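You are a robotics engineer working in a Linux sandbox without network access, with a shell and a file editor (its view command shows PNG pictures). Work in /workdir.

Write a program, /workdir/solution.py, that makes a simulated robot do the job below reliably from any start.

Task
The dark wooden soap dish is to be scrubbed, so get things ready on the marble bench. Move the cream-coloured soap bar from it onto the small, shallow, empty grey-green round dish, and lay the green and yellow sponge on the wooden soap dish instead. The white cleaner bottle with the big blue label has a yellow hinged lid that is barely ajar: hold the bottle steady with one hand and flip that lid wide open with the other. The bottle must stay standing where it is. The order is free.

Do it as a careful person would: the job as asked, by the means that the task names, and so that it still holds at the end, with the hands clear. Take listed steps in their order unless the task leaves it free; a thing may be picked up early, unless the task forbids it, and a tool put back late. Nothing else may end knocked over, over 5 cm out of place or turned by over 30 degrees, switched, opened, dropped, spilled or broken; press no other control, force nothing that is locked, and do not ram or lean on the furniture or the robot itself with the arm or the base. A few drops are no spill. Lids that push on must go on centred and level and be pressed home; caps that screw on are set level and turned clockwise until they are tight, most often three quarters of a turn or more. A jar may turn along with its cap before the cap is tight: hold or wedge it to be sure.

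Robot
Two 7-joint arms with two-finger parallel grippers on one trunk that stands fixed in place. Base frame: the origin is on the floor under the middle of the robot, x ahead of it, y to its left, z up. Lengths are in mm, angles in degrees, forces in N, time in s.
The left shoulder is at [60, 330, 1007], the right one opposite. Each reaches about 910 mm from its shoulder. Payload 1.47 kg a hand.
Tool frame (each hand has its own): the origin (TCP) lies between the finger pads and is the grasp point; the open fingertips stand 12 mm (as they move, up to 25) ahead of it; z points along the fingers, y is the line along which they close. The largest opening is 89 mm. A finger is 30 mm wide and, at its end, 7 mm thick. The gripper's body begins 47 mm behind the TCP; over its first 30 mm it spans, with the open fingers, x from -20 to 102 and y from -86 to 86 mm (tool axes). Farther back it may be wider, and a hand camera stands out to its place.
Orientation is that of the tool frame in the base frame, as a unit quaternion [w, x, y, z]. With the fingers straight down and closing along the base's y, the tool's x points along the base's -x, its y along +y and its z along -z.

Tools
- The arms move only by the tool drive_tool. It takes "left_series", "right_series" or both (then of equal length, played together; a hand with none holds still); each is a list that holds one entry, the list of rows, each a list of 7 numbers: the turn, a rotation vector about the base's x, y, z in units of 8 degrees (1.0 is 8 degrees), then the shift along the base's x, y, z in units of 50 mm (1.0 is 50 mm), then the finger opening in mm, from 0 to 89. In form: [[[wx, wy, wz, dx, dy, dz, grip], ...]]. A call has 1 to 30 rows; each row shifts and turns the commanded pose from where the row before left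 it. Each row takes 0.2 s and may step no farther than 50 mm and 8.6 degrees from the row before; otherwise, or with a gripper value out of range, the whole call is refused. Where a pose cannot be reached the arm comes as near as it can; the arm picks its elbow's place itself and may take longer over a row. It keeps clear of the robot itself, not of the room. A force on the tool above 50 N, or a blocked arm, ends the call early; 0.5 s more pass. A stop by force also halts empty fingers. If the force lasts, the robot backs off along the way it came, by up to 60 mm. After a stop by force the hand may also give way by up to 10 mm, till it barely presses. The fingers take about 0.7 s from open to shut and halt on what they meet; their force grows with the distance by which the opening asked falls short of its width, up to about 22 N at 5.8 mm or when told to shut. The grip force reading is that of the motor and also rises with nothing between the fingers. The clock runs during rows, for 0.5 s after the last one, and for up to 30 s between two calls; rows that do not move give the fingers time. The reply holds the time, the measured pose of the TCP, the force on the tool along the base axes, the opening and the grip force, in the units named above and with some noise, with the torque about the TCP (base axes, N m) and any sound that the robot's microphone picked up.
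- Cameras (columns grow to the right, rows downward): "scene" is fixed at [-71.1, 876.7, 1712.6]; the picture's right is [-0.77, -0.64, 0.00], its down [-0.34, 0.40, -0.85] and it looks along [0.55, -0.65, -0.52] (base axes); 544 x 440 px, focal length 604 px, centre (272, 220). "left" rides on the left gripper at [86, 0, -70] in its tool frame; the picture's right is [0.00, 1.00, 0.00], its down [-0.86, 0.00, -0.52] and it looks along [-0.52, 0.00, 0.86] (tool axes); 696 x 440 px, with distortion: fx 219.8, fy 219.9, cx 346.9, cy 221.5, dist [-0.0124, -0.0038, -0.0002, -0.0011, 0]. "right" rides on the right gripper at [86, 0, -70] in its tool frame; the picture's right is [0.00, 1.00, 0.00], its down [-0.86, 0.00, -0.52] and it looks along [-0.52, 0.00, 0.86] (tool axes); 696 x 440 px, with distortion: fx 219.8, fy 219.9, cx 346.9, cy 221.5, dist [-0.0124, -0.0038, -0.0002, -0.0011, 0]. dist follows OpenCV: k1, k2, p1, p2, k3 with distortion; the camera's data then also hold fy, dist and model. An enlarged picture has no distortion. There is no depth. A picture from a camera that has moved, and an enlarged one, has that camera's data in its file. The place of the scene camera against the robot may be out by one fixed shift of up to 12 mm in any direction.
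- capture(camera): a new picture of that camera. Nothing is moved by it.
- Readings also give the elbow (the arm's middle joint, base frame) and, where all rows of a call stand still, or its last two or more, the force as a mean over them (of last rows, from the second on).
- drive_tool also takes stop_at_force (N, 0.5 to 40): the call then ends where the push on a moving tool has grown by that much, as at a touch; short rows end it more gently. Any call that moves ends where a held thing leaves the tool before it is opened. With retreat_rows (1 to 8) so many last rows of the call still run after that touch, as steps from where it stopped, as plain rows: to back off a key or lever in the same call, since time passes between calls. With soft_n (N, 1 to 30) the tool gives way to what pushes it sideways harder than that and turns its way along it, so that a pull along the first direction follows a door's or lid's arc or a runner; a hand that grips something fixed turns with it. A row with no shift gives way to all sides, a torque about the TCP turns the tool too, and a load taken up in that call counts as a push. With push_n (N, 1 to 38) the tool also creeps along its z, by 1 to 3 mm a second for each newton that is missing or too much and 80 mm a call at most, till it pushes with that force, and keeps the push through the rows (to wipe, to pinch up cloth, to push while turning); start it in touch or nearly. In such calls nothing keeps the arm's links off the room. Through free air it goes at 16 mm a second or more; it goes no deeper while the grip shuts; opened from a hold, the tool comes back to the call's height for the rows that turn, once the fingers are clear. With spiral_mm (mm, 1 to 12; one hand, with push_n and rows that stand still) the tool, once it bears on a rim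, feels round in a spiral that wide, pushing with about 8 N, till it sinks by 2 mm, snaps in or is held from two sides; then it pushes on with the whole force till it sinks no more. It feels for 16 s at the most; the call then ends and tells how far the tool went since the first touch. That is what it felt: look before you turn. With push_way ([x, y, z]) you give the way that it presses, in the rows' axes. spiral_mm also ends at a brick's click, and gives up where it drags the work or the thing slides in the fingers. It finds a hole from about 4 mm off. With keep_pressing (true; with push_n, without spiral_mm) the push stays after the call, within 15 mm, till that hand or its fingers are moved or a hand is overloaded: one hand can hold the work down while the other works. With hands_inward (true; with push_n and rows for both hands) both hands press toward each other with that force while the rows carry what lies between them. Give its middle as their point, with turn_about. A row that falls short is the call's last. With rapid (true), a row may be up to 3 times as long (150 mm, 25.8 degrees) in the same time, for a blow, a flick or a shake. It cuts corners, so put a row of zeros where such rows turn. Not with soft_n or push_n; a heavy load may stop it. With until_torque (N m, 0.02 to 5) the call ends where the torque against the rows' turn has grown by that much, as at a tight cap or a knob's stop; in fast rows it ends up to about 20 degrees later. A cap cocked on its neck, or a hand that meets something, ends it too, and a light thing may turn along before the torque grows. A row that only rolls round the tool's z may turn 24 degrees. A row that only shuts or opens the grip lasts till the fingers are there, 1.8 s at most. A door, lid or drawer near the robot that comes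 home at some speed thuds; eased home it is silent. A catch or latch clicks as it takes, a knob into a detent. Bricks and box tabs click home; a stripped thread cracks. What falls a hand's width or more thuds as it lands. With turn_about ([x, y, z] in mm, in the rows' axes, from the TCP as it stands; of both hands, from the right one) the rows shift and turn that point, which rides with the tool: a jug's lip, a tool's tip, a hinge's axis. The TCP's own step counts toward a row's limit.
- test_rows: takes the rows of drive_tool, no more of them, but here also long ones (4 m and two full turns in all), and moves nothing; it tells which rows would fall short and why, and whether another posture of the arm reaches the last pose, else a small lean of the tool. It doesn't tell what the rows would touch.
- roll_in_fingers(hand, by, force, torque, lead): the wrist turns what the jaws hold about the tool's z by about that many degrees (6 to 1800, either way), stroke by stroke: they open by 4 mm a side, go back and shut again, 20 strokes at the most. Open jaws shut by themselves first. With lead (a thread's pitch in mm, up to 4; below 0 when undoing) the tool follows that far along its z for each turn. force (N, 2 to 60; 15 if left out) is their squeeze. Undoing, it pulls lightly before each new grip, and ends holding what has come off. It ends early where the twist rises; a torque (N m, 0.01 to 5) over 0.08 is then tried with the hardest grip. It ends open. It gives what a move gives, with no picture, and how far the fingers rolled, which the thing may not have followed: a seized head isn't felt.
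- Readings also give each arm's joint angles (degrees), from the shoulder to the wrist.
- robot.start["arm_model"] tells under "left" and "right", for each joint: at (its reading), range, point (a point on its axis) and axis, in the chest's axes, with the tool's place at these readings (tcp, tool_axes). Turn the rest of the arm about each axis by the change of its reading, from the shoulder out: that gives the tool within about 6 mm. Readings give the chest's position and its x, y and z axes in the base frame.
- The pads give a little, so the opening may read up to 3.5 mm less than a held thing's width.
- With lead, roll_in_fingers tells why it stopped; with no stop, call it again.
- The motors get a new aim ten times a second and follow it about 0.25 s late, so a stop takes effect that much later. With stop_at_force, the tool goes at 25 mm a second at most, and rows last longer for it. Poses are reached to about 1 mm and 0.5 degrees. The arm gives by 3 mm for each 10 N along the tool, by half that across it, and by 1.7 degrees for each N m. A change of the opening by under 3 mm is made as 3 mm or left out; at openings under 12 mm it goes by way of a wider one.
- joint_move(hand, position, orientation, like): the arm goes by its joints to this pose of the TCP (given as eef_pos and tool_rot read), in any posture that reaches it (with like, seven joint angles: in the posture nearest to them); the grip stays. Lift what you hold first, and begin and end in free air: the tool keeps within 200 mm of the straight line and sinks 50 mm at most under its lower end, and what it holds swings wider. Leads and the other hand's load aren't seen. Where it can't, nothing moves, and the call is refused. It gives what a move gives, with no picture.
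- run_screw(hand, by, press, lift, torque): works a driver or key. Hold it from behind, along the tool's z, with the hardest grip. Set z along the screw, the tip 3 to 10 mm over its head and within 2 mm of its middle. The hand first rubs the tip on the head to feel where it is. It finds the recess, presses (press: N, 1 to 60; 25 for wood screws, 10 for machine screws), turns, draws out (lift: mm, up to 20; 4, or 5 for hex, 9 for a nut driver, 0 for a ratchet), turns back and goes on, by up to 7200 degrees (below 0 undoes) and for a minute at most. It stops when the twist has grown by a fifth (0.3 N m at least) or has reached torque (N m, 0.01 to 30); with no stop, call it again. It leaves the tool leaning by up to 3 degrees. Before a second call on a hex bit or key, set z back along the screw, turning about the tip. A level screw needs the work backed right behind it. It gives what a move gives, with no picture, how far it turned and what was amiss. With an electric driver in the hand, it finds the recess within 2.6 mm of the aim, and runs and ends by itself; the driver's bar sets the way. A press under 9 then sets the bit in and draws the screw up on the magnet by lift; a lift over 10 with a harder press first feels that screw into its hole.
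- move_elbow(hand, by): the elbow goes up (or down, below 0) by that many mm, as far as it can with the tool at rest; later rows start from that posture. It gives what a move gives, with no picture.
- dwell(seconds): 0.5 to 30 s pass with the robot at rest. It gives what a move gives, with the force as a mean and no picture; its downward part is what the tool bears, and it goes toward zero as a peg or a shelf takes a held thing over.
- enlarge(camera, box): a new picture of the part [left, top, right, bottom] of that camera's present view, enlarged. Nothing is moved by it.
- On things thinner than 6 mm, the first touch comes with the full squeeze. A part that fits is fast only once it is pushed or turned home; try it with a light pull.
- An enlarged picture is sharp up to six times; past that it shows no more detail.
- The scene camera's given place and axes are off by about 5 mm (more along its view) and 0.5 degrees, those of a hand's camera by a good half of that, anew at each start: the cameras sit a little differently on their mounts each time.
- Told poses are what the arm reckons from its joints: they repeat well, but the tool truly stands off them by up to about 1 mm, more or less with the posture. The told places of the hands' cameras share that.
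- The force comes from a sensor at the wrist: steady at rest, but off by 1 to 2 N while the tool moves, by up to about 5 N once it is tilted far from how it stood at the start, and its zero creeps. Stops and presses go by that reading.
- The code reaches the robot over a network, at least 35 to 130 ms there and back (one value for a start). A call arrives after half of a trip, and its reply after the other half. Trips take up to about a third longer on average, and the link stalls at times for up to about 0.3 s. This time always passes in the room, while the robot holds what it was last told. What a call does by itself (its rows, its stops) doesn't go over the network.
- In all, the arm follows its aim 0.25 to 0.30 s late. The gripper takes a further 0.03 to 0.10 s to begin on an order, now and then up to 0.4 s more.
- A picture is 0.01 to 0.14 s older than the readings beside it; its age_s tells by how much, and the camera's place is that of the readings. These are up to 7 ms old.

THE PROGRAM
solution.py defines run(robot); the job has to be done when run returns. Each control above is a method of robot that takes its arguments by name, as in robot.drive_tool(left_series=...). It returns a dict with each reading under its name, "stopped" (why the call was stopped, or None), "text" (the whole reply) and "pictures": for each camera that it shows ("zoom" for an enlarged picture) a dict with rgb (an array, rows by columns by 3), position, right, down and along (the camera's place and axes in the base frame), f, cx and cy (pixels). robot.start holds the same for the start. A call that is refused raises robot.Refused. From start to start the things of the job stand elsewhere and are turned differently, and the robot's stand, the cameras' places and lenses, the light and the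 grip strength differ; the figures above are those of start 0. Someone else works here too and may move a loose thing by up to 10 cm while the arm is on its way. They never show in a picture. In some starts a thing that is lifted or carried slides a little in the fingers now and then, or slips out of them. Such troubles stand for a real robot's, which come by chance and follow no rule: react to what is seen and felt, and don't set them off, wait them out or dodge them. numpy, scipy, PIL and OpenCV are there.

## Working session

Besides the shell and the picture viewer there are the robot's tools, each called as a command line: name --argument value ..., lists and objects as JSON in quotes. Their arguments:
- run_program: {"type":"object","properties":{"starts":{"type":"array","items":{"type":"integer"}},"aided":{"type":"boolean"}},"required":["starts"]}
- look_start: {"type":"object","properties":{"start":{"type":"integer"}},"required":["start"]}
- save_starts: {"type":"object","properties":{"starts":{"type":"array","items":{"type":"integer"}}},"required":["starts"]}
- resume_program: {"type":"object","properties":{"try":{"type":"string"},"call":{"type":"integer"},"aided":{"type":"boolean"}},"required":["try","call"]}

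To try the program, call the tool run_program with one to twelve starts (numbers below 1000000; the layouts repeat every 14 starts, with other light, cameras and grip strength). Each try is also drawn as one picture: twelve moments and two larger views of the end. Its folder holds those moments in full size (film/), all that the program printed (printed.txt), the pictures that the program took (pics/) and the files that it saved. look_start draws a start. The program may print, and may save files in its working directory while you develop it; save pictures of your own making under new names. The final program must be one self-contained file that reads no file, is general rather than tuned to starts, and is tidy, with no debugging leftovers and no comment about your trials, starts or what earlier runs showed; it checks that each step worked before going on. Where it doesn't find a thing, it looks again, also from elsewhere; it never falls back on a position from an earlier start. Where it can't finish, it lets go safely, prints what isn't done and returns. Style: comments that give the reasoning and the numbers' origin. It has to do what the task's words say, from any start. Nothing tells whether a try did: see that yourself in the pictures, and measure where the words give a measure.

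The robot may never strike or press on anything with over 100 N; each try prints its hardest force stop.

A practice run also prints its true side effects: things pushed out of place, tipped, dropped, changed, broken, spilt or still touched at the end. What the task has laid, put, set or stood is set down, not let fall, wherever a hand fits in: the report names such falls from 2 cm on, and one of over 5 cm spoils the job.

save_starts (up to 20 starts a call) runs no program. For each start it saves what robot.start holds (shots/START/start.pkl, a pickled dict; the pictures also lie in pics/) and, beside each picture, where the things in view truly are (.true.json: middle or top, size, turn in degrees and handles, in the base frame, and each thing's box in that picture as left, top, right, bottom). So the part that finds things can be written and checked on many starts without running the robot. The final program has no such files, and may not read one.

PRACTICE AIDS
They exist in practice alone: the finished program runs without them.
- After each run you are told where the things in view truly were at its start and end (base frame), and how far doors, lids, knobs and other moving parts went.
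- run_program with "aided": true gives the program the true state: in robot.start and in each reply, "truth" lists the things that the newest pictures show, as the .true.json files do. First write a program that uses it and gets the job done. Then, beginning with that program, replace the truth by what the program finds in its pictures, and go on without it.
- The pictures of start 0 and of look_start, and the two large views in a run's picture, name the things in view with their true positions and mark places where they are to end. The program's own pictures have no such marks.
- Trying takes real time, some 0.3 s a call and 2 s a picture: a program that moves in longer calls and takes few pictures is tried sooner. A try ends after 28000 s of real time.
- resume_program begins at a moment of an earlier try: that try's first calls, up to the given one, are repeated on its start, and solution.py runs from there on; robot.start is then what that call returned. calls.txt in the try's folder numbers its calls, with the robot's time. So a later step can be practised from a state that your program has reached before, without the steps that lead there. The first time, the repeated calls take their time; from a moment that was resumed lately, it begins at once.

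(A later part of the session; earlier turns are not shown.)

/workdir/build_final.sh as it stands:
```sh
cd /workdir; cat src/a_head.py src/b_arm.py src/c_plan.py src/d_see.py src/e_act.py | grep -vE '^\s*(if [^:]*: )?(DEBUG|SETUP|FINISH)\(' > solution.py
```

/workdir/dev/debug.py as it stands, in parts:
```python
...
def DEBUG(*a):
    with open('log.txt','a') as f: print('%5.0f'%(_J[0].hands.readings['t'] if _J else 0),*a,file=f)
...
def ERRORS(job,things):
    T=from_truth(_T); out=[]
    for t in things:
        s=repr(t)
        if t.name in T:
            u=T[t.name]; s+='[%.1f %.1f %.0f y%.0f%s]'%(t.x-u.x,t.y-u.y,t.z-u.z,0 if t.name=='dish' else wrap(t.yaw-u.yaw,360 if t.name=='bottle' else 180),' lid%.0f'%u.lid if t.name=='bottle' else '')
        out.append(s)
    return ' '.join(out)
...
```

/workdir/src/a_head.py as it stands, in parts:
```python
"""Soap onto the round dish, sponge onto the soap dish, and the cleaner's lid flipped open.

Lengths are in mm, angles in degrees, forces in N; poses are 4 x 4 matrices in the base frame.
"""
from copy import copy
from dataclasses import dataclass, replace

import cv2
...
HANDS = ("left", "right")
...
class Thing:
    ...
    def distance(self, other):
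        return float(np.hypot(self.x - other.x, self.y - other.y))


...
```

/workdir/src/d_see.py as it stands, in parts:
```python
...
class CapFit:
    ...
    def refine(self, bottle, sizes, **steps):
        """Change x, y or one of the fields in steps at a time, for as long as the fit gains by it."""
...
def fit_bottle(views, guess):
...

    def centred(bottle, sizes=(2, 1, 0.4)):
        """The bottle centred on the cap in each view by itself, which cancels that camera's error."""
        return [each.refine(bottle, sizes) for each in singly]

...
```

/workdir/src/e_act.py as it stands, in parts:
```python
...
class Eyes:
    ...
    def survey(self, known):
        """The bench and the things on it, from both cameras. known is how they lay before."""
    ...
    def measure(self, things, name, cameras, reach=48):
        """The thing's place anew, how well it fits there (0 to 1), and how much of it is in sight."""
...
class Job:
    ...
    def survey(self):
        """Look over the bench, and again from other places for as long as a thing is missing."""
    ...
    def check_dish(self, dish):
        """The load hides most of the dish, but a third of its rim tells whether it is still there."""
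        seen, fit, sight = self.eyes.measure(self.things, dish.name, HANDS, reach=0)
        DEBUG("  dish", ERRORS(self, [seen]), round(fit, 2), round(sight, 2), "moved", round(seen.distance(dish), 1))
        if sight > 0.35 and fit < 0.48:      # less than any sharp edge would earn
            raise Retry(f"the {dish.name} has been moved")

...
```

```bash
cd /workdir && python - <<'E'
def edit(p,*pairs):
    s=open(p).read()
    for a,b in pairs:
        assert s.count(a)==1,(a,s.count(a)); s=s.replace(a,b)
    open(p,'w').write(s)
edit('src/a_head.py',('''flipped open.

Lengths''','''flipped open.

The two hand cameras survey the bench, and outlines of the things are fitted to their pictures.
Each step is planned on a model of the arms and of the clutter, carried out with a fresh look before
the grip, and checked by the next survey. Whatever has slipped or been moved is found there again.

Lengths'''))
edit('src/d_see.py',('def centred(bottle, sizes=(2, 1, 0.4)):','def centred(bottle):'),('each.refine(bottle, sizes) for each in singly','each.refine(bottle, (2, 1, 0.4)) for each in singly'))
edit('src/e_act.py',('''        seen, fit, sight = self.eyes.measure(self.things, dish.name, HANDS, reach=0)
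        DEBUG("  dish", ERRORS(self, [seen]), round(fit, 2), round(sight, 2), "moved", round(seen.distance(dish), 1))
''','''        _, fit, sight = self.eyes.measure(self.things, dish.name, HANDS, reach=0)
        DEBUG("  dish", round(fit, 2), round(sight, 2))
'''))
E
sh build_final.sh; python -c "import solution"; diff dev/final_v1.py solution.py; cp solution.py dev/final_v2.py; awk 'length>120' solution.py; python -c "print([s%14 for s in range(4200,4212)])"
```

```text
2a3,6
> The two hand cameras survey the bench, and outlines of the things are fitted to their pictures.
> Each step is planned on a model of the arms and of the clutter, carried out with a fresh look before
> the grip, and checked by the next survey. Whatever has slipped or been moved is found there again.
> 
949c953
<     def centred(bottle, sizes=(2, 1, 0.4)):
---
>     def centred(bottle):
951c955
<         return [each.refine(bottle, sizes) for each in singly]
---
>         return [each.refine(bottle, (2, 1, 0.4)) for each in singly]
1317c1321
<         seen, fit, sight = self.eyes.measure(self.things, dish.name, HANDS, reach=0)
---
>         _, fit, sight = self.eyes.measure(self.things, dish.name, HANDS, reach=0)
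[0, 1, 2, 3, 4, 5, 6, 7, 8, 9, 10, 11]
```

run_program --starts '[4200,4201,4202,4203,4204,4205,4206,4208,4210,4211,4212,4213]'

```text
start 4200: the program ran to its end; ended at 256 s after 159 calls; force stops 0; side effects: none; picture: runs/038_start4200/film.png
truly, at the start (base frame, mm): soap bar middle [630.0, -200.0, 862.0], turned 0.0 degrees; trinket dish middle [760.0, -220.0, 850.0], turned 0.0 degrees; sponge middle [652.0, 312.0, 856.0]; soap dish middle [630.0, -200.0, 845.0], turned 0.0 degrees; cream cleaner middle [665.0, 6.0, 943.0], turned -136.0 degrees; cream cleaner flip lid middle [667.0, 4.0, 1057.0], turned to 20.0 degrees (shut 0.0, open 150.0)
truly, at the end (base frame, mm): soap bar middle [762.0, -218.0, 877.0], turned -38.0 degrees; trinket dish middle [760.0, -220.0, 850.0], turned 0.0 degrees; sponge middle [630.0, -198.0, 863.0]; soap dish middle [630.0, -200.0, 845.0], turned 0.0 degrees; cream cleaner middle [665.0, 6.0, 943.0], turned -136.0 degrees; cream cleaner flip lid middle [692.0, -23.0, 1054.0], turned to 150.0 degrees (shut 0.0, open 150.0)
truly, parts that move: cream cleaner flip lid turns from 0 (shut) to 150 (open) degrees: 20 at the start, 19.9 to 150 on the way, 150 at the end; dial turns from 0 (shut) to 355 (open) degrees: 0 at the start, 0 to 0 on the way, 0 at the end; brush button slides from 0 (shut) to 2 (open) mm: -0 at the start, -0 to -0 on the way, -0 at the end; top middle drawer slides from 0 (shut) to 380 (open) mm: 0 at the start, 0 to 0 on the way, 0 at the end; top right drawer slides from 0 (shut) to 380 (open) mm: 0 at the start, 0 to 0 on the way, 0 at the end; lighter trigger slides from 0 (shut) to 5 (open) mm: -0 at the start, -0 to -0 on the way, -0 at the end; top left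 drawer slides from 0 (shut) to 380 (open) mm: 0 at the start, 0 to 0 on the way, 0 at the end; second middle drawer slides from 0 (shut) to 380 (open) mm: 0 at the start, 0 to 0 on the way, 0 at the end
Done: the soap and the sponge are in place and the lid is wide open.

start 4201: the program ran to its end; ended at 219 s after 154 calls; force stops 0; side effects: none; picture: runs/038_start4201/film.png
truly, at the start (base frame, mm): soap bar middle [680.0, -200.0, 862.0], turned 0.0 degrees; trinket dish middle [817.0, -279.0, 850.0], turned -10.0 degrees; sponge middle [671.0, 310.0, 856.0]; soap dish middle [680.0, -200.0, 845.0], turned 0.0 degrees; cream cleaner middle [702.0, 47.0, 943.0], turned -85.0 degrees; cream cleaner flip lid middle [704.0, 47.0, 1057.0], turned to 20.0 degrees (shut 0.0, open 150.0)
truly, at the end (base frame, mm): soap bar middle [811.0, -279.0, 877.0], turned -58.0 degrees; trinket dish middle [817.0, -279.0, 850.0], turned -10.0 degrees; sponge middle [676.0, -198.0, 863.0]; soap dish middle [679.0, -200.0, 845.0], turned 0.0 degrees; cream cleaner middle [702.0, 47.0, 943.0], turned -85.0 degrees; cream cleaner flip lid middle [741.0, 51.0, 1054.0], turned to 150.0 degrees (shut 0.0, open 150.0)
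truly, parts that move: cream cleaner flip lid turns from 0 (shut) to 150 (open) degrees: 20 at the start, 19.9 to 150 on the way, 150 at the end; brush button slides from 0 (shut) to 2 (open) mm: -0 at the start, -0 to -0 on the way, -0 at the end; dial turns from 0 (shut) to 355 (open) degrees: 0 at the start, 0 to 0 on the way, 0 at the end; top middle drawer slides from 0 (shut) to 380 (open) mm: 0 at the start, 0 to 0 on the way, 0 at the end; top right drawer slides from 0 (shut) to 380 (open) mm: 0 at the start, 0 to 0 on the way, 0 at the end; lighter trigger slides from 0 (shut) to 5 (open) mm: -0 at the start, -0 to -0 on the way, -0 at the end; top left drawer slides from 0 (shut) to 380 (open) mm: 0 at the start, 0 to 0 on the way, 0 at the end; second middle drawer slides from 0 (shut) to 380 (open) mm: 0 at the start, 0 to 0 on the way, 0 at the end
Done: the soap and the sponge are in place and the lid is wide open.

start 4202: the program ran to its end; ended at 177 s after 130 calls; force stops 0; side effects: none; picture: runs/038_start4202/film.png
truly, at the start (base frame, mm): soap bar middle [630.0, -150.0, 862.0], turned 0.0 degrees; trinket dish middle [790.0, -220.0, 850.0], turned 61.0 degrees; sponge middle [564.0, 215.0, 856.0]; soap dish middle [630.0, -150.0, 845.0], turned 0.0 degrees; cream cleaner middle [759.0, 141.0, 943.0], turned -74.0 degrees; cream cleaner flip lid middle [761.0, 142.0, 1057.0], turned to 20.0 degrees (shut 0.0, open 150.0)
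truly, at the end (base frame, mm): soap bar middle [798.0, -222.0, 877.0], turned 57.0 degrees; trinket dish middle [790.0, -220.0, 850.0], turned 61.0 degrees; sponge middle [631.0, -151.0, 861.0]; soap dish middle [630.0, -150.0, 845.0], turned 0.0 degrees; cream cleaner middle [759.0, 142.0, 943.0], turned -73.0 degrees; cream cleaner flip lid middle [797.0, 154.0, 1054.0], turned to 150.0 degrees (shut 0.0, open 150.0)
truly, parts that move: cream cleaner flip lid turns from 0 (shut) to 150 (open) degrees: 20 at the start, 19.9 to 150 on the way, 150 at the end; dial turns from 0 (shut) to 355 (open) degrees: 0 at the start, 0 to 0 on the way, 0 at the end; brush button slides from 0 (shut) to 2 (open) mm: -0 at the start, -0 to -0 on the way, -0 at the end; top middle drawer slides from 0 (shut) to 380 (open) mm: 0 at the start, 0 to 0 on the way, 0 at the end; top right drawer slides from 0 (shut) to 380 (open) mm: 0 at the start, 0 to 0 on the way, 0 at the end; lighter trigger slides from 0 (shut) to 5 (open) mm: -0 at the start, -0 to -0 on the way, -0 at the end; top left drawer slides from 0 (shut) to 380 (open) mm: 0 at the start, 0 to 0 on the way, 0 at the end
Done: the soap and the sponge are in place and the lid is wide open.

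start 4203: the program ran to its end; ended at 309 s after 188 calls; force stops 0; side effects: none; picture: runs/038_start4203/film.png
truly, at the start (base frame, mm): soap bar middle [630.0, -250.0, 862.0], turned 0.0 degrees; trinket dish middle [782.0, -317.0, 850.0], turned 29.0 degrees; sponge middle [641.0, 232.0, 856.0]; soap dish middle [630.0, -250.0, 845.0], turned 0.0 degrees; cream cleaner middle [626.0, -2.0, 943.0], turned 42.0 degrees; cream cleaner flip lid middle [625.0, 0.0, 1057.0], turned to 20.0 degrees (shut 0.0, open 150.0)
truly, at the end (base frame, mm): soap bar middle [779.0, -318.0, 877.0], turned -56.0 degrees; trinket dish middle [783.0, -317.0, 850.0], turned 28.0 degrees; sponge middle [631.0, -247.0, 863.0]; soap dish middle [630.0, -250.0, 845.0], turned 0.0 degrees; cream cleaner middle [626.0, -2.0, 943.0], turned 42.0 degrees; cream cleaner flip lid middle [600.0, 27.0, 1054.0], turned to 150.0 degrees (shut 0.0, open 150.0)
truly, parts that move: cream cleaner flip lid turns from 0 (shut) to 150 (open) degrees: 20 at the start, 19.9 to 150 on the way, 150 at the end; lighter trigger slides from 0 (shut) to 5 (open) mm: -0 at the start, -0 to -0 on the way, -0 at the end; brush button slides from 0 (shut) to 2 (open) mm: -0 at the start, -0 to -0 on the way, -0 at the end; dial turns from 0 (shut) to 355 (open) degrees: 0 at the start, 0 to 0 on the way, 0 at the end; top middle drawer slides from 0 (shut) to 380 (open) mm: 0 at the start, 0 to 0 on the way, 0 at the end; top right drawer slides from 0 (shut) to 380 (open) mm: 0 at the start, 0 to 0 on the way, 0 at the end; top left drawer slides from 0 (shut) to 380 (open) mm: 0 at the start, 0 to 0 on the way, 0 at the end
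Looking again: the right hand did not finish its move (stopped in row 4 (right hand): the held thing left the tool; the commanded pose is now the measured one)
Done: the soap and the sponge are in place and the lid is wide open.

start 4204: the program ran to its end; ended at 225 s after 156 calls; force stops 0; side effects: none; picture: runs/038_start4204/film.png
truly, at the start (base frame, mm): soap bar middle [630.0, -200.0, 862.0], turned 0.0 degrees; trinket dish middle [760.0, -220.0, 850.0], turned 0.0 degrees; sponge middle [799.0, 246.0, 856.0]; soap dish middle [630.0, -200.0, 845.0], turned 0.0 degrees; cream cleaner middle [568.0, 111.0, 943.0], turned -9.0 degrees; cream cleaner flip lid middle [568.0, 113.0, 1057.0], turned to 20.0 degrees (shut 0.0, open 150.0)
truly, at the end (base frame, mm): soap bar middle [759.0, -222.0, 877.0], turned -29.0 degrees; trinket dish middle [760.0, -220.0, 850.0], turned 0.0 degrees; sponge middle [632.0, -201.0, 861.0]; soap dish middle [630.0, -200.0, 845.0], turned 0.0 degrees; cream cleaner middle [568.0, 111.0, 943.0], turned -9.0 degrees; cream cleaner flip lid middle [574.0, 150.0, 1054.0], turned to 150.0 degrees (shut 0.0, open 150.0)
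truly, parts that move: cream cleaner flip lid turns from 0 (shut) to 150 (open) degrees: 20 at the start, 19.9 to 150 on the way, 150 at the end; dial turns from 0 (shut) to 355 (open) degrees: 0 at the start, 0 to 0 on the way, 0 at the end; brush button slides from 0 (shut) to 2 (open) mm: -0 at the start, -0 to -0 on the way, -0 at the end; top middle drawer slides from 0 (shut) to 380 (open) mm: 0 at the start, 0 to 0 on the way, 0 at the end; top right drawer slides from 0 (shut) to 380 (open) mm: 0 at the start, 0 to 0 on the way, 0 at the end; lighter trigger slides from 0 (shut) to 5 (open) mm: -0 at the start, -0 to -0 on the way, -0 at the end; top left drawer slides from 0 (shut) to 380 (open) mm: 0 at the start, 0 to 0 on the way, 0 at the end; second middle drawer slides from 0 (shut) to 380 (open) mm: 0 at the start, 0 to 0 on the way, 0 at the end
Done: the soap and the sponge are in place and the lid is wide open.

start 4205: the program ran to its end; ended at 190 s after 144 calls; force stops 0; side effects: none; picture: runs/038_start4205/film.png
truly, at the start (base frame, mm): soap bar middle [630.0, -200.0, 862.0], turned 0.0 degrees; trinket dish middle [819.0, -274.0, 850.0], turned 119.0 degrees; sponge middle [598.0, 82.0, 856.0]; soap dish middle [630.0, -200.0, 845.0], turned 0.0 degrees; cream cleaner middle [695.0, -80.0, 943.0], turned 71.0 degrees; cream cleaner flip lid middle [693.0, -79.0, 1057.0], turned to 20.0 degrees (shut 0.0, open 150.0)
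truly, at the end (base frame, mm): soap bar middle [820.0, -275.0, 877.0], turned -63.0 degrees; trinket dish middle [819.0, -274.0, 850.0], turned 119.0 degrees; sponge middle [630.0, -200.0, 861.0]; soap dish middle [630.0, -200.0, 845.0], turned 0.0 degrees; cream cleaner middle [695.0, -80.0, 943.0], turned 71.0 degrees; cream cleaner flip lid middle [657.0, -67.0, 1054.0], turned to 150.0 degrees (shut 0.0, open 150.0)
truly, parts that move: cream cleaner flip lid turns from 0 (shut) to 150 (open) degrees: 20 at the start, 19.9 to 150 on the way, 150 at the end; lighter trigger slides from 0 (shut) to 5 (open) mm: -0 at the start, -0 to -0 on the way, -0 at the end; dial turns from 0 (shut) to 355 (open) degrees: 0 at the start, 0 to 0 on the way, 0 at the end; brush button slides from 0 (shut) to 2 (open) mm: -0 at the start, -0 to -0 on the way, -0 at the end; top right drawer slides from 0 (shut) to 380 (open) mm: 0 at the start, 0 to 0 on the way, 0 at the end; top middle drawer slides from 0 (shut) to 380 (open) mm: 0 at the start, 0 to 0 on the way, 0 at the end; steamer switch slides from 0 (shut) to 12 (open) mm: 0 at the start, 0 to 0 on the way, 0 at the end; top left drawer slides from 0 (shut) to 380 (open) mm: 0 at the start, 0 to 0 on the way, 0 at the end
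Done: the soap and the sponge are in place and the lid is wide open.

start 4206: the program ran to its end; ended at 180 s after 128 calls; force stops 0; side effects: none; picture: runs/038_start4206/film.png
truly, at the start (base frame, mm): soap bar middle [630.0, 0.0, 862.0], turned 0.0 degrees; trinket dish middle [779.0, -80.0, 850.0], turned 175.0 degrees; sponge middle [600.0, 246.0, 856.0]; soap dish middle [630.0, 0.0, 845.0], turned 0.0 degrees; cream cleaner middle [680.0, 149.0, 943.0], turned -83.0 degrees; cream cleaner flip lid middle [682.0, 149.0, 1057.0], turned to 20.0 degrees (shut 0.0, open 150.0)
truly, at the end (base frame, mm): soap bar middle [780.0, -79.0, 877.0], turned -35.0 degrees; trinket dish middle [779.0, -80.0, 850.0], turned 175.0 degrees; sponge middle [630.0, 1.0, 861.0]; soap dish middle [630.0, 0.0, 845.0], turned 0.0 degrees; cream cleaner middle [680.0, 149.0, 943.0], turned -83.0 degrees; cream cleaner flip lid middle [719.0, 154.0, 1054.0], turned to 150.0 degrees (shut 0.0, open 150.0)
truly, parts that move: cream cleaner flip lid turns from 0 (shut) to 150 (open) degrees: 20 at the start, 19.9 to 150 on the way, 150 at the end; dial turns from 0 (shut) to 355 (open) degrees: 0 at the start, 0 to 0 on the way, 0 at the end; brush button slides from 0 (shut) to 2 (open) mm: -0 at the start, -0 to -0 on the way, -0 at the end; top right drawer slides from 0 (shut) to 380 (open) mm: 0 at the start, 0 to 0 on the way, 0 at the end; top middle drawer slides from 0 (shut) to 380 (open) mm: 0 at the start, 0 to 0 on the way, 0 at the end; steamer switch slides from 0 (shut) to 12 (open) mm: 0 at the start, 0 to 0 on the way, 0 at the end; second middle drawer slides from 0 (shut) to 380 (open) mm: 0 at the start, 0 to 0 on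 the way, 0 at the end
Done: the soap and the sponge are in place and the lid is wide open.

start 4208: the program ran to its end; ended at 252 s after 162 calls; force stops 0; side effects: none; picture: runs/038_start4208/film.png
truly, at the start (base frame, mm): soap bar middle [630.0, -200.0, 862.0], turned 0.0 degrees; trinket dish middle [786.0, -260.0, 850.0], turned 41.0 degrees; sponge middle [605.0, 267.0, 856.0]; soap dish middle [630.0, -200.0, 845.0], turned 0.0 degrees; cream cleaner middle [625.0, 16.0, 943.0], turned -58.0 degrees; cream cleaner flip lid middle [627.0, 17.0, 1057.0], turned to 20.0 degrees (shut 0.0, open 150.0)
truly, at the end (base frame, mm): soap bar middle [787.0, -260.0, 877.0], turned 78.0 degrees; trinket dish middle [786.0, -260.0, 850.0], turned 41.0 degrees; sponge middle [631.0, -200.0, 861.0]; soap dish middle [630.0, -200.0, 845.0], turned 0.0 degrees; cream cleaner middle [625.0, 16.0, 943.0], turned -58.0 degrees; cream cleaner flip lid middle [659.0, 37.0, 1054.0], turned to 150.0 degrees (shut 0.0, open 150.0)
truly, parts that move: cream cleaner flip lid turns from 0 (shut) to 150 (open) degrees: 20 at the start, 19.9 to 150 on the way, 150 at the end; dial turns from 0 (shut) to 355 (open) degrees: 0 at the start, 0 to 0 on the way, 0 at the end; brush button slides from 0 (shut) to 2 (open) mm: -0 at the start, -0 to -0 on the way, -0 at the end; top middle drawer slides from 0 (shut) to 380 (open) mm: 0 at the start, 0 to 0 on the way, 0 at the end; top right drawer slides from 0 (shut) to 380 (open) mm: 0 at the start, 0 to 0 on the way, 0 at the end; lighter trigger slides from 0 (shut) to 5 (open) mm: -0 at the start, -0 to -0 on the way, -0 at the end; top left drawer slides from 0 (shut) to 380 (open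) mm: 0 at the start, 0 to 0 on the way, 0 at the end
Done: the soap and the sponge are in place and the lid is wide open.

start 4210: the program ran to its end; ended at 241 s after 161 calls; force stops 0; side effects: none; picture: runs/038_start4210/film.png
truly, at the start (base frame, mm): soap bar middle [680.0, -250.0, 862.0], turned 0.0 degrees; trinket dish middle [810.0, -270.0, 850.0], turned 0.0 degrees; sponge middle [635.0, 58.0, 856.0]; soap dish middle [680.0, -250.0, 845.0], turned 0.0 degrees; cream cleaner middle [661.0, -122.0, 943.0], turned -150.0 degrees; cream cleaner flip lid middle [662.0, -124.0, 1057.0], turned to 20.0 degrees (shut 0.0, open 150.0)
truly, at the end (base frame, mm): soap bar middle [814.0, -267.0, 877.0], turned -37.0 degrees; trinket dish middle [810.0, -270.0, 850.0], turned 0.0 degrees; sponge middle [683.0, -248.0, 863.0]; soap dish middle [680.0, -250.0, 845.0], turned 0.0 degrees; cream cleaner middle [661.0, -122.0, 943.0], turned -149.0 degrees; cream cleaner flip lid middle [681.0, -156.0, 1054.0], turned to 150.0 degrees (shut 0.0, open 150.0)
truly, parts that move: cream cleaner flip lid turns from 0 (shut) to 150 (open) degrees: 20 at the start, 19.9 to 150 on the way, 150 at the end; brush button slides from 0 (shut) to 2 (open) mm: -0 at the start, -0 to -0 on the way, -0 at the end; dial turns from 0 (shut) to 355 (open) degrees: 0 at the start, 0 to 0 on the way, 0 at the end; top middle drawer slides from 0 (shut) to 380 (open) mm: 0 at the start, 0 to 0 on the way, 0 at the end; top right drawer slides from 0 (shut) to 380 (open) mm: 0 at the start, 0 to 0 on the way, 0 at the end; lighter trigger slides from 0 (shut) to 5 (open) mm: -0 at the start, -0 to -0 on the way, -0 at the end; top left drawer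 slides from 0 (shut) to 380 (open) mm: 0 at the start, 0 to 0 on the way, 0 at the end
Done: the soap and the sponge are in place and the lid is wide open.

start 4211: the program ran to its end; ended at 202 s after 135 calls; force stops 0; side effects: none; picture: runs/038_start4211/film.png
truly, at the start (base frame, mm): soap bar middle [630.0, -200.0, 862.0], turned 0.0 degrees; trinket dish middle [822.0, -271.0, 850.0], turned -101.0 degrees; sponge middle [674.0, 55.0, 856.0]; soap dish middle [630.0, -200.0, 845.0], turned 0.0 degrees; cream cleaner middle [691.0, -73.0, 943.0], turned 62.0 degrees; cream cleaner flip lid middle [689.0, -72.0, 1057.0], turned to 20.0 degrees (shut 0.0, open 150.0)
truly, at the end (base frame, mm): soap bar middle [829.0, -273.0, 877.0], turned -75.0 degrees; trinket dish middle [822.0, -271.0, 850.0], turned -101.0 degrees; sponge middle [634.0, -200.0, 863.0]; soap dish middle [630.0, -200.0, 845.0], turned 0.0 degrees; cream cleaner middle [692.0, -73.0, 943.0], turned 62.0 degrees; cream cleaner flip lid middle [657.0, -55.0, 1054.0], turned to 150.0 degrees (shut 0.0, open 150.0)
truly, parts that move: cream cleaner flip lid turns from 0 (shut) to 150 (open) degrees: 20 at the start, 19.9 to 150 on the way, 150 at the end; dial turns from 0 (shut) to 355 (open) degrees: 0 at the start, 0 to 0 on the way, 0 at the end; brush button slides from 0 (shut) to 2 (open) mm: -0 at the start, -0 to -0 on the way, -0 at the end; top middle drawer slides from 0 (shut) to 380 (open) mm: 0 at the start, 0 to 0 on the way, 0 at the end; top right drawer slides from 0 (shut) to 380 (open) mm: 0 at the start, 0 to 0 on the way, 0 at the end; steamer switch slides from 0 (shut) to 12 (open) mm: 0 at the start, 0 to 0 on the way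, 0 at the end; second middle drawer slides from 0 (shut) to 380 (open) mm: 0 at the start, 0 to 0 on the way, 0 at the end
Done: the soap and the sponge are in place and the lid is wide open.

start 4212: the program ran to its end; ended at 234 s after 159 calls; force stops 0; side effects: none; picture: runs/038_start4212/film.png
truly, at the start (base frame, mm): soap bar middle [680.0, -200.0, 862.0], turned 0.0 degrees; trinket dish middle [828.0, -280.0, 850.0], turned -12.0 degrees; sponge middle [732.0, 320.0, 856.0]; soap dish middle [680.0, -200.0, 845.0], turned 0.0 degrees; cream cleaner middle [676.0, 87.0, 943.0], turned -82.0 degrees; cream cleaner flip lid middle [678.0, 87.0, 1057.0], turned to 20.0 degrees (shut 0.0, open 150.0)
truly, at the end (base frame, mm): soap bar middle [828.0, -279.0, 877.0], turned -57.0 degrees; trinket dish middle [828.0, -280.0, 850.0], turned -12.0 degrees; sponge middle [679.0, -200.0, 861.0]; soap dish middle [680.0, -200.0, 845.0], turned 0.0 degrees; cream cleaner middle [676.0, 87.0, 943.0], turned -82.0 degrees; cream cleaner flip lid middle [715.0, 92.0, 1054.0], turned to 150.0 degrees (shut 0.0, open 150.0)
truly, parts that move: cream cleaner flip lid turns from 0 (shut) to 150 (open) degrees: 20 at the start, 19.9 to 150 on the way, 150 at the end; dial turns from 0 (shut) to 355 (open) degrees: 0 at the start, 0 to 0 on the way, 0 at the end; brush button slides from 0 (shut) to 2 (open) mm: -0 at the start, -0 to -0 on the way, -0 at the end; top middle drawer slides from 0 (shut) to 380 (open) mm: 0 at the start, 0 to 0 on the way, 0 at the end; top right drawer slides from 0 (shut) to 380 (open) mm: 0 at the start, 0 to 0 on the way, 0 at the end; steamer switch slides from 0 (shut) to 12 (open) mm: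 0 at the start, 0 to 0 on the way, 0 at the end; lighter trigger slides from 0 (shut) to 5 (open) mm: -0 at the start, -0 to -0 on the way, -0 at the end; top left drawer slides from 0 (shut) to 380 (open) mm: 0 at the start, 0 to 0 on the way, 0 at the end
Done: the soap and the sponge are in place and the lid is wide open.

start 4213: the program ran to its end; ended at 194 s after 129 calls; force stops 0; side effects: none; picture: runs/038_start4213/film.png
truly, at the start (base frame, mm): soap bar middle [630.0, -200.0, 862.0], turned 0.0 degrees; trinket dish middle [789.0, -261.0, 850.0], turned 160.0 degrees; sponge middle [727.0, 89.0, 856.0]; soap dish middle [630.0, -200.0, 845.0], turned 0.0 degrees; cream cleaner middle [571.0, 54.0, 943.0], turned 169.0 degrees; cream cleaner flip lid middle [571.0, 52.0, 1057.0], turned to 20.0 degrees (shut 0.0, open 150.0)
truly, at the end (base frame, mm): soap bar middle [790.0, -259.0, 877.0], turned 47.0 degrees; trinket dish middle [789.0, -261.0, 850.0], turned 160.0 degrees; sponge middle [630.0, -197.0, 863.0]; soap dish middle [630.0, -200.0, 845.0], turned 0.0 degrees; cream cleaner middle [571.0, 54.0, 943.0], turned 169.0 degrees; cream cleaner flip lid middle [564.0, 15.0, 1054.0], turned to 150.0 degrees (shut 0.0, open 150.0)
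truly, parts that move: cream cleaner flip lid turns from 0 (shut) to 150 (open) degrees: 20 at the start, 19.9 to 150 on the way, 150 at the end; dial turns from 0 (shut) to 355 (open) degrees: 0 at the start, 0 to 0 on the way, 0 at the end; brush button slides from 0 (shut) to 2 (open) mm: -0 at the start, -0 to -0 on the way, -0 at the end; top middle drawer slides from 0 (shut) to 380 (open) mm: 0 at the start, 0 to 0 on the way, 0 at the end; top right drawer slides from 0 (shut) to 380 (open) mm: 0 at the start, 0 to 0 on the way, 0 at the end
Done: the soap and the sponge are in place and the lid is wide open.
```

View /workdir/runs/038_start4203/film.png

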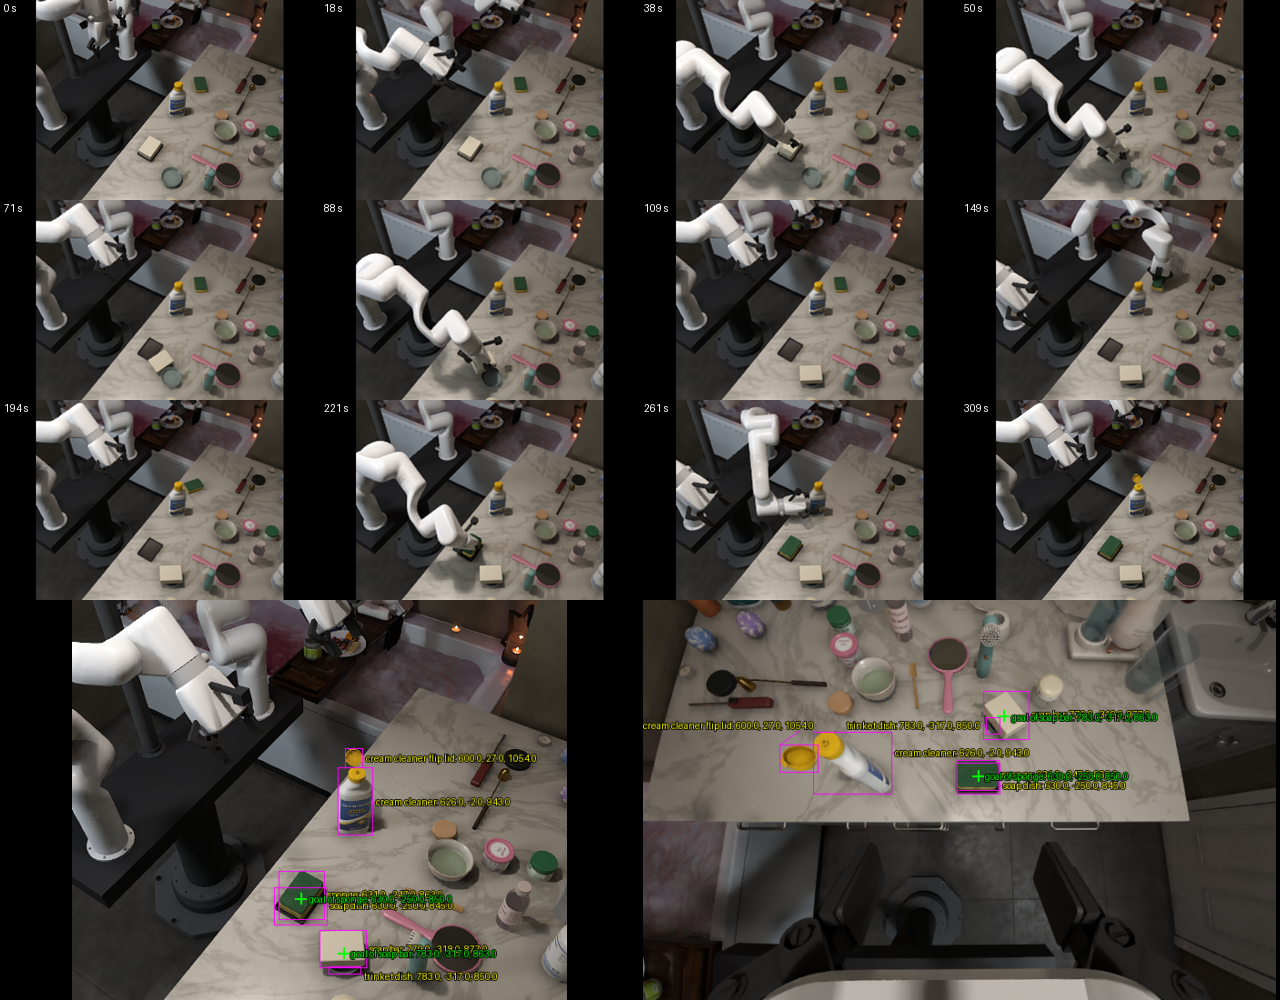

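```bash
cd /workdir && cmp solution.py runs/038_start4213/solution.py && echo "final file is the one tried"; grep -c "left the tool" runs/03[5-8]_*/printed.txt | grep -v ":0"; cut -c1-60 runs/038_start4203/calls.txt | sed -n 27,48p | tr '\n' ';'
```

```text
final file is the one tried
runs/035_start215/printed.txt:1
runs/036_start31416/printed.txt:2
runs/037_start15/printed.txt:1
runs/037_start27/printed.txt:1
runs/037_start33/printed.txt:1
runs/038_start4203/printed.txt:1
27 35.3 s joint_move;28 36.8 s joint_move;29 38.3 s joint_move;30 38.4 s enlarge;31 42.1 s drive_tool;32 42.2 s enlarge;33 45.2 s drive_tool;34 46.8 s drive_tool;35 48.7 s drive_tool;36 50.2 s drive_tool;37 51.8 s drive_tool;38 53.0 s drive_tool;39 56.8 s drive_tool;40 58.7 s joint_move;41 60.2 s joint_move;42 61.8 s joint_move;43 63.4 s joint_move;44 64.6 s joint_move;45 64.8 s capture;46 64.9 s capture;47 65.1 s enlarge;48 65.2 s enlarge;
```

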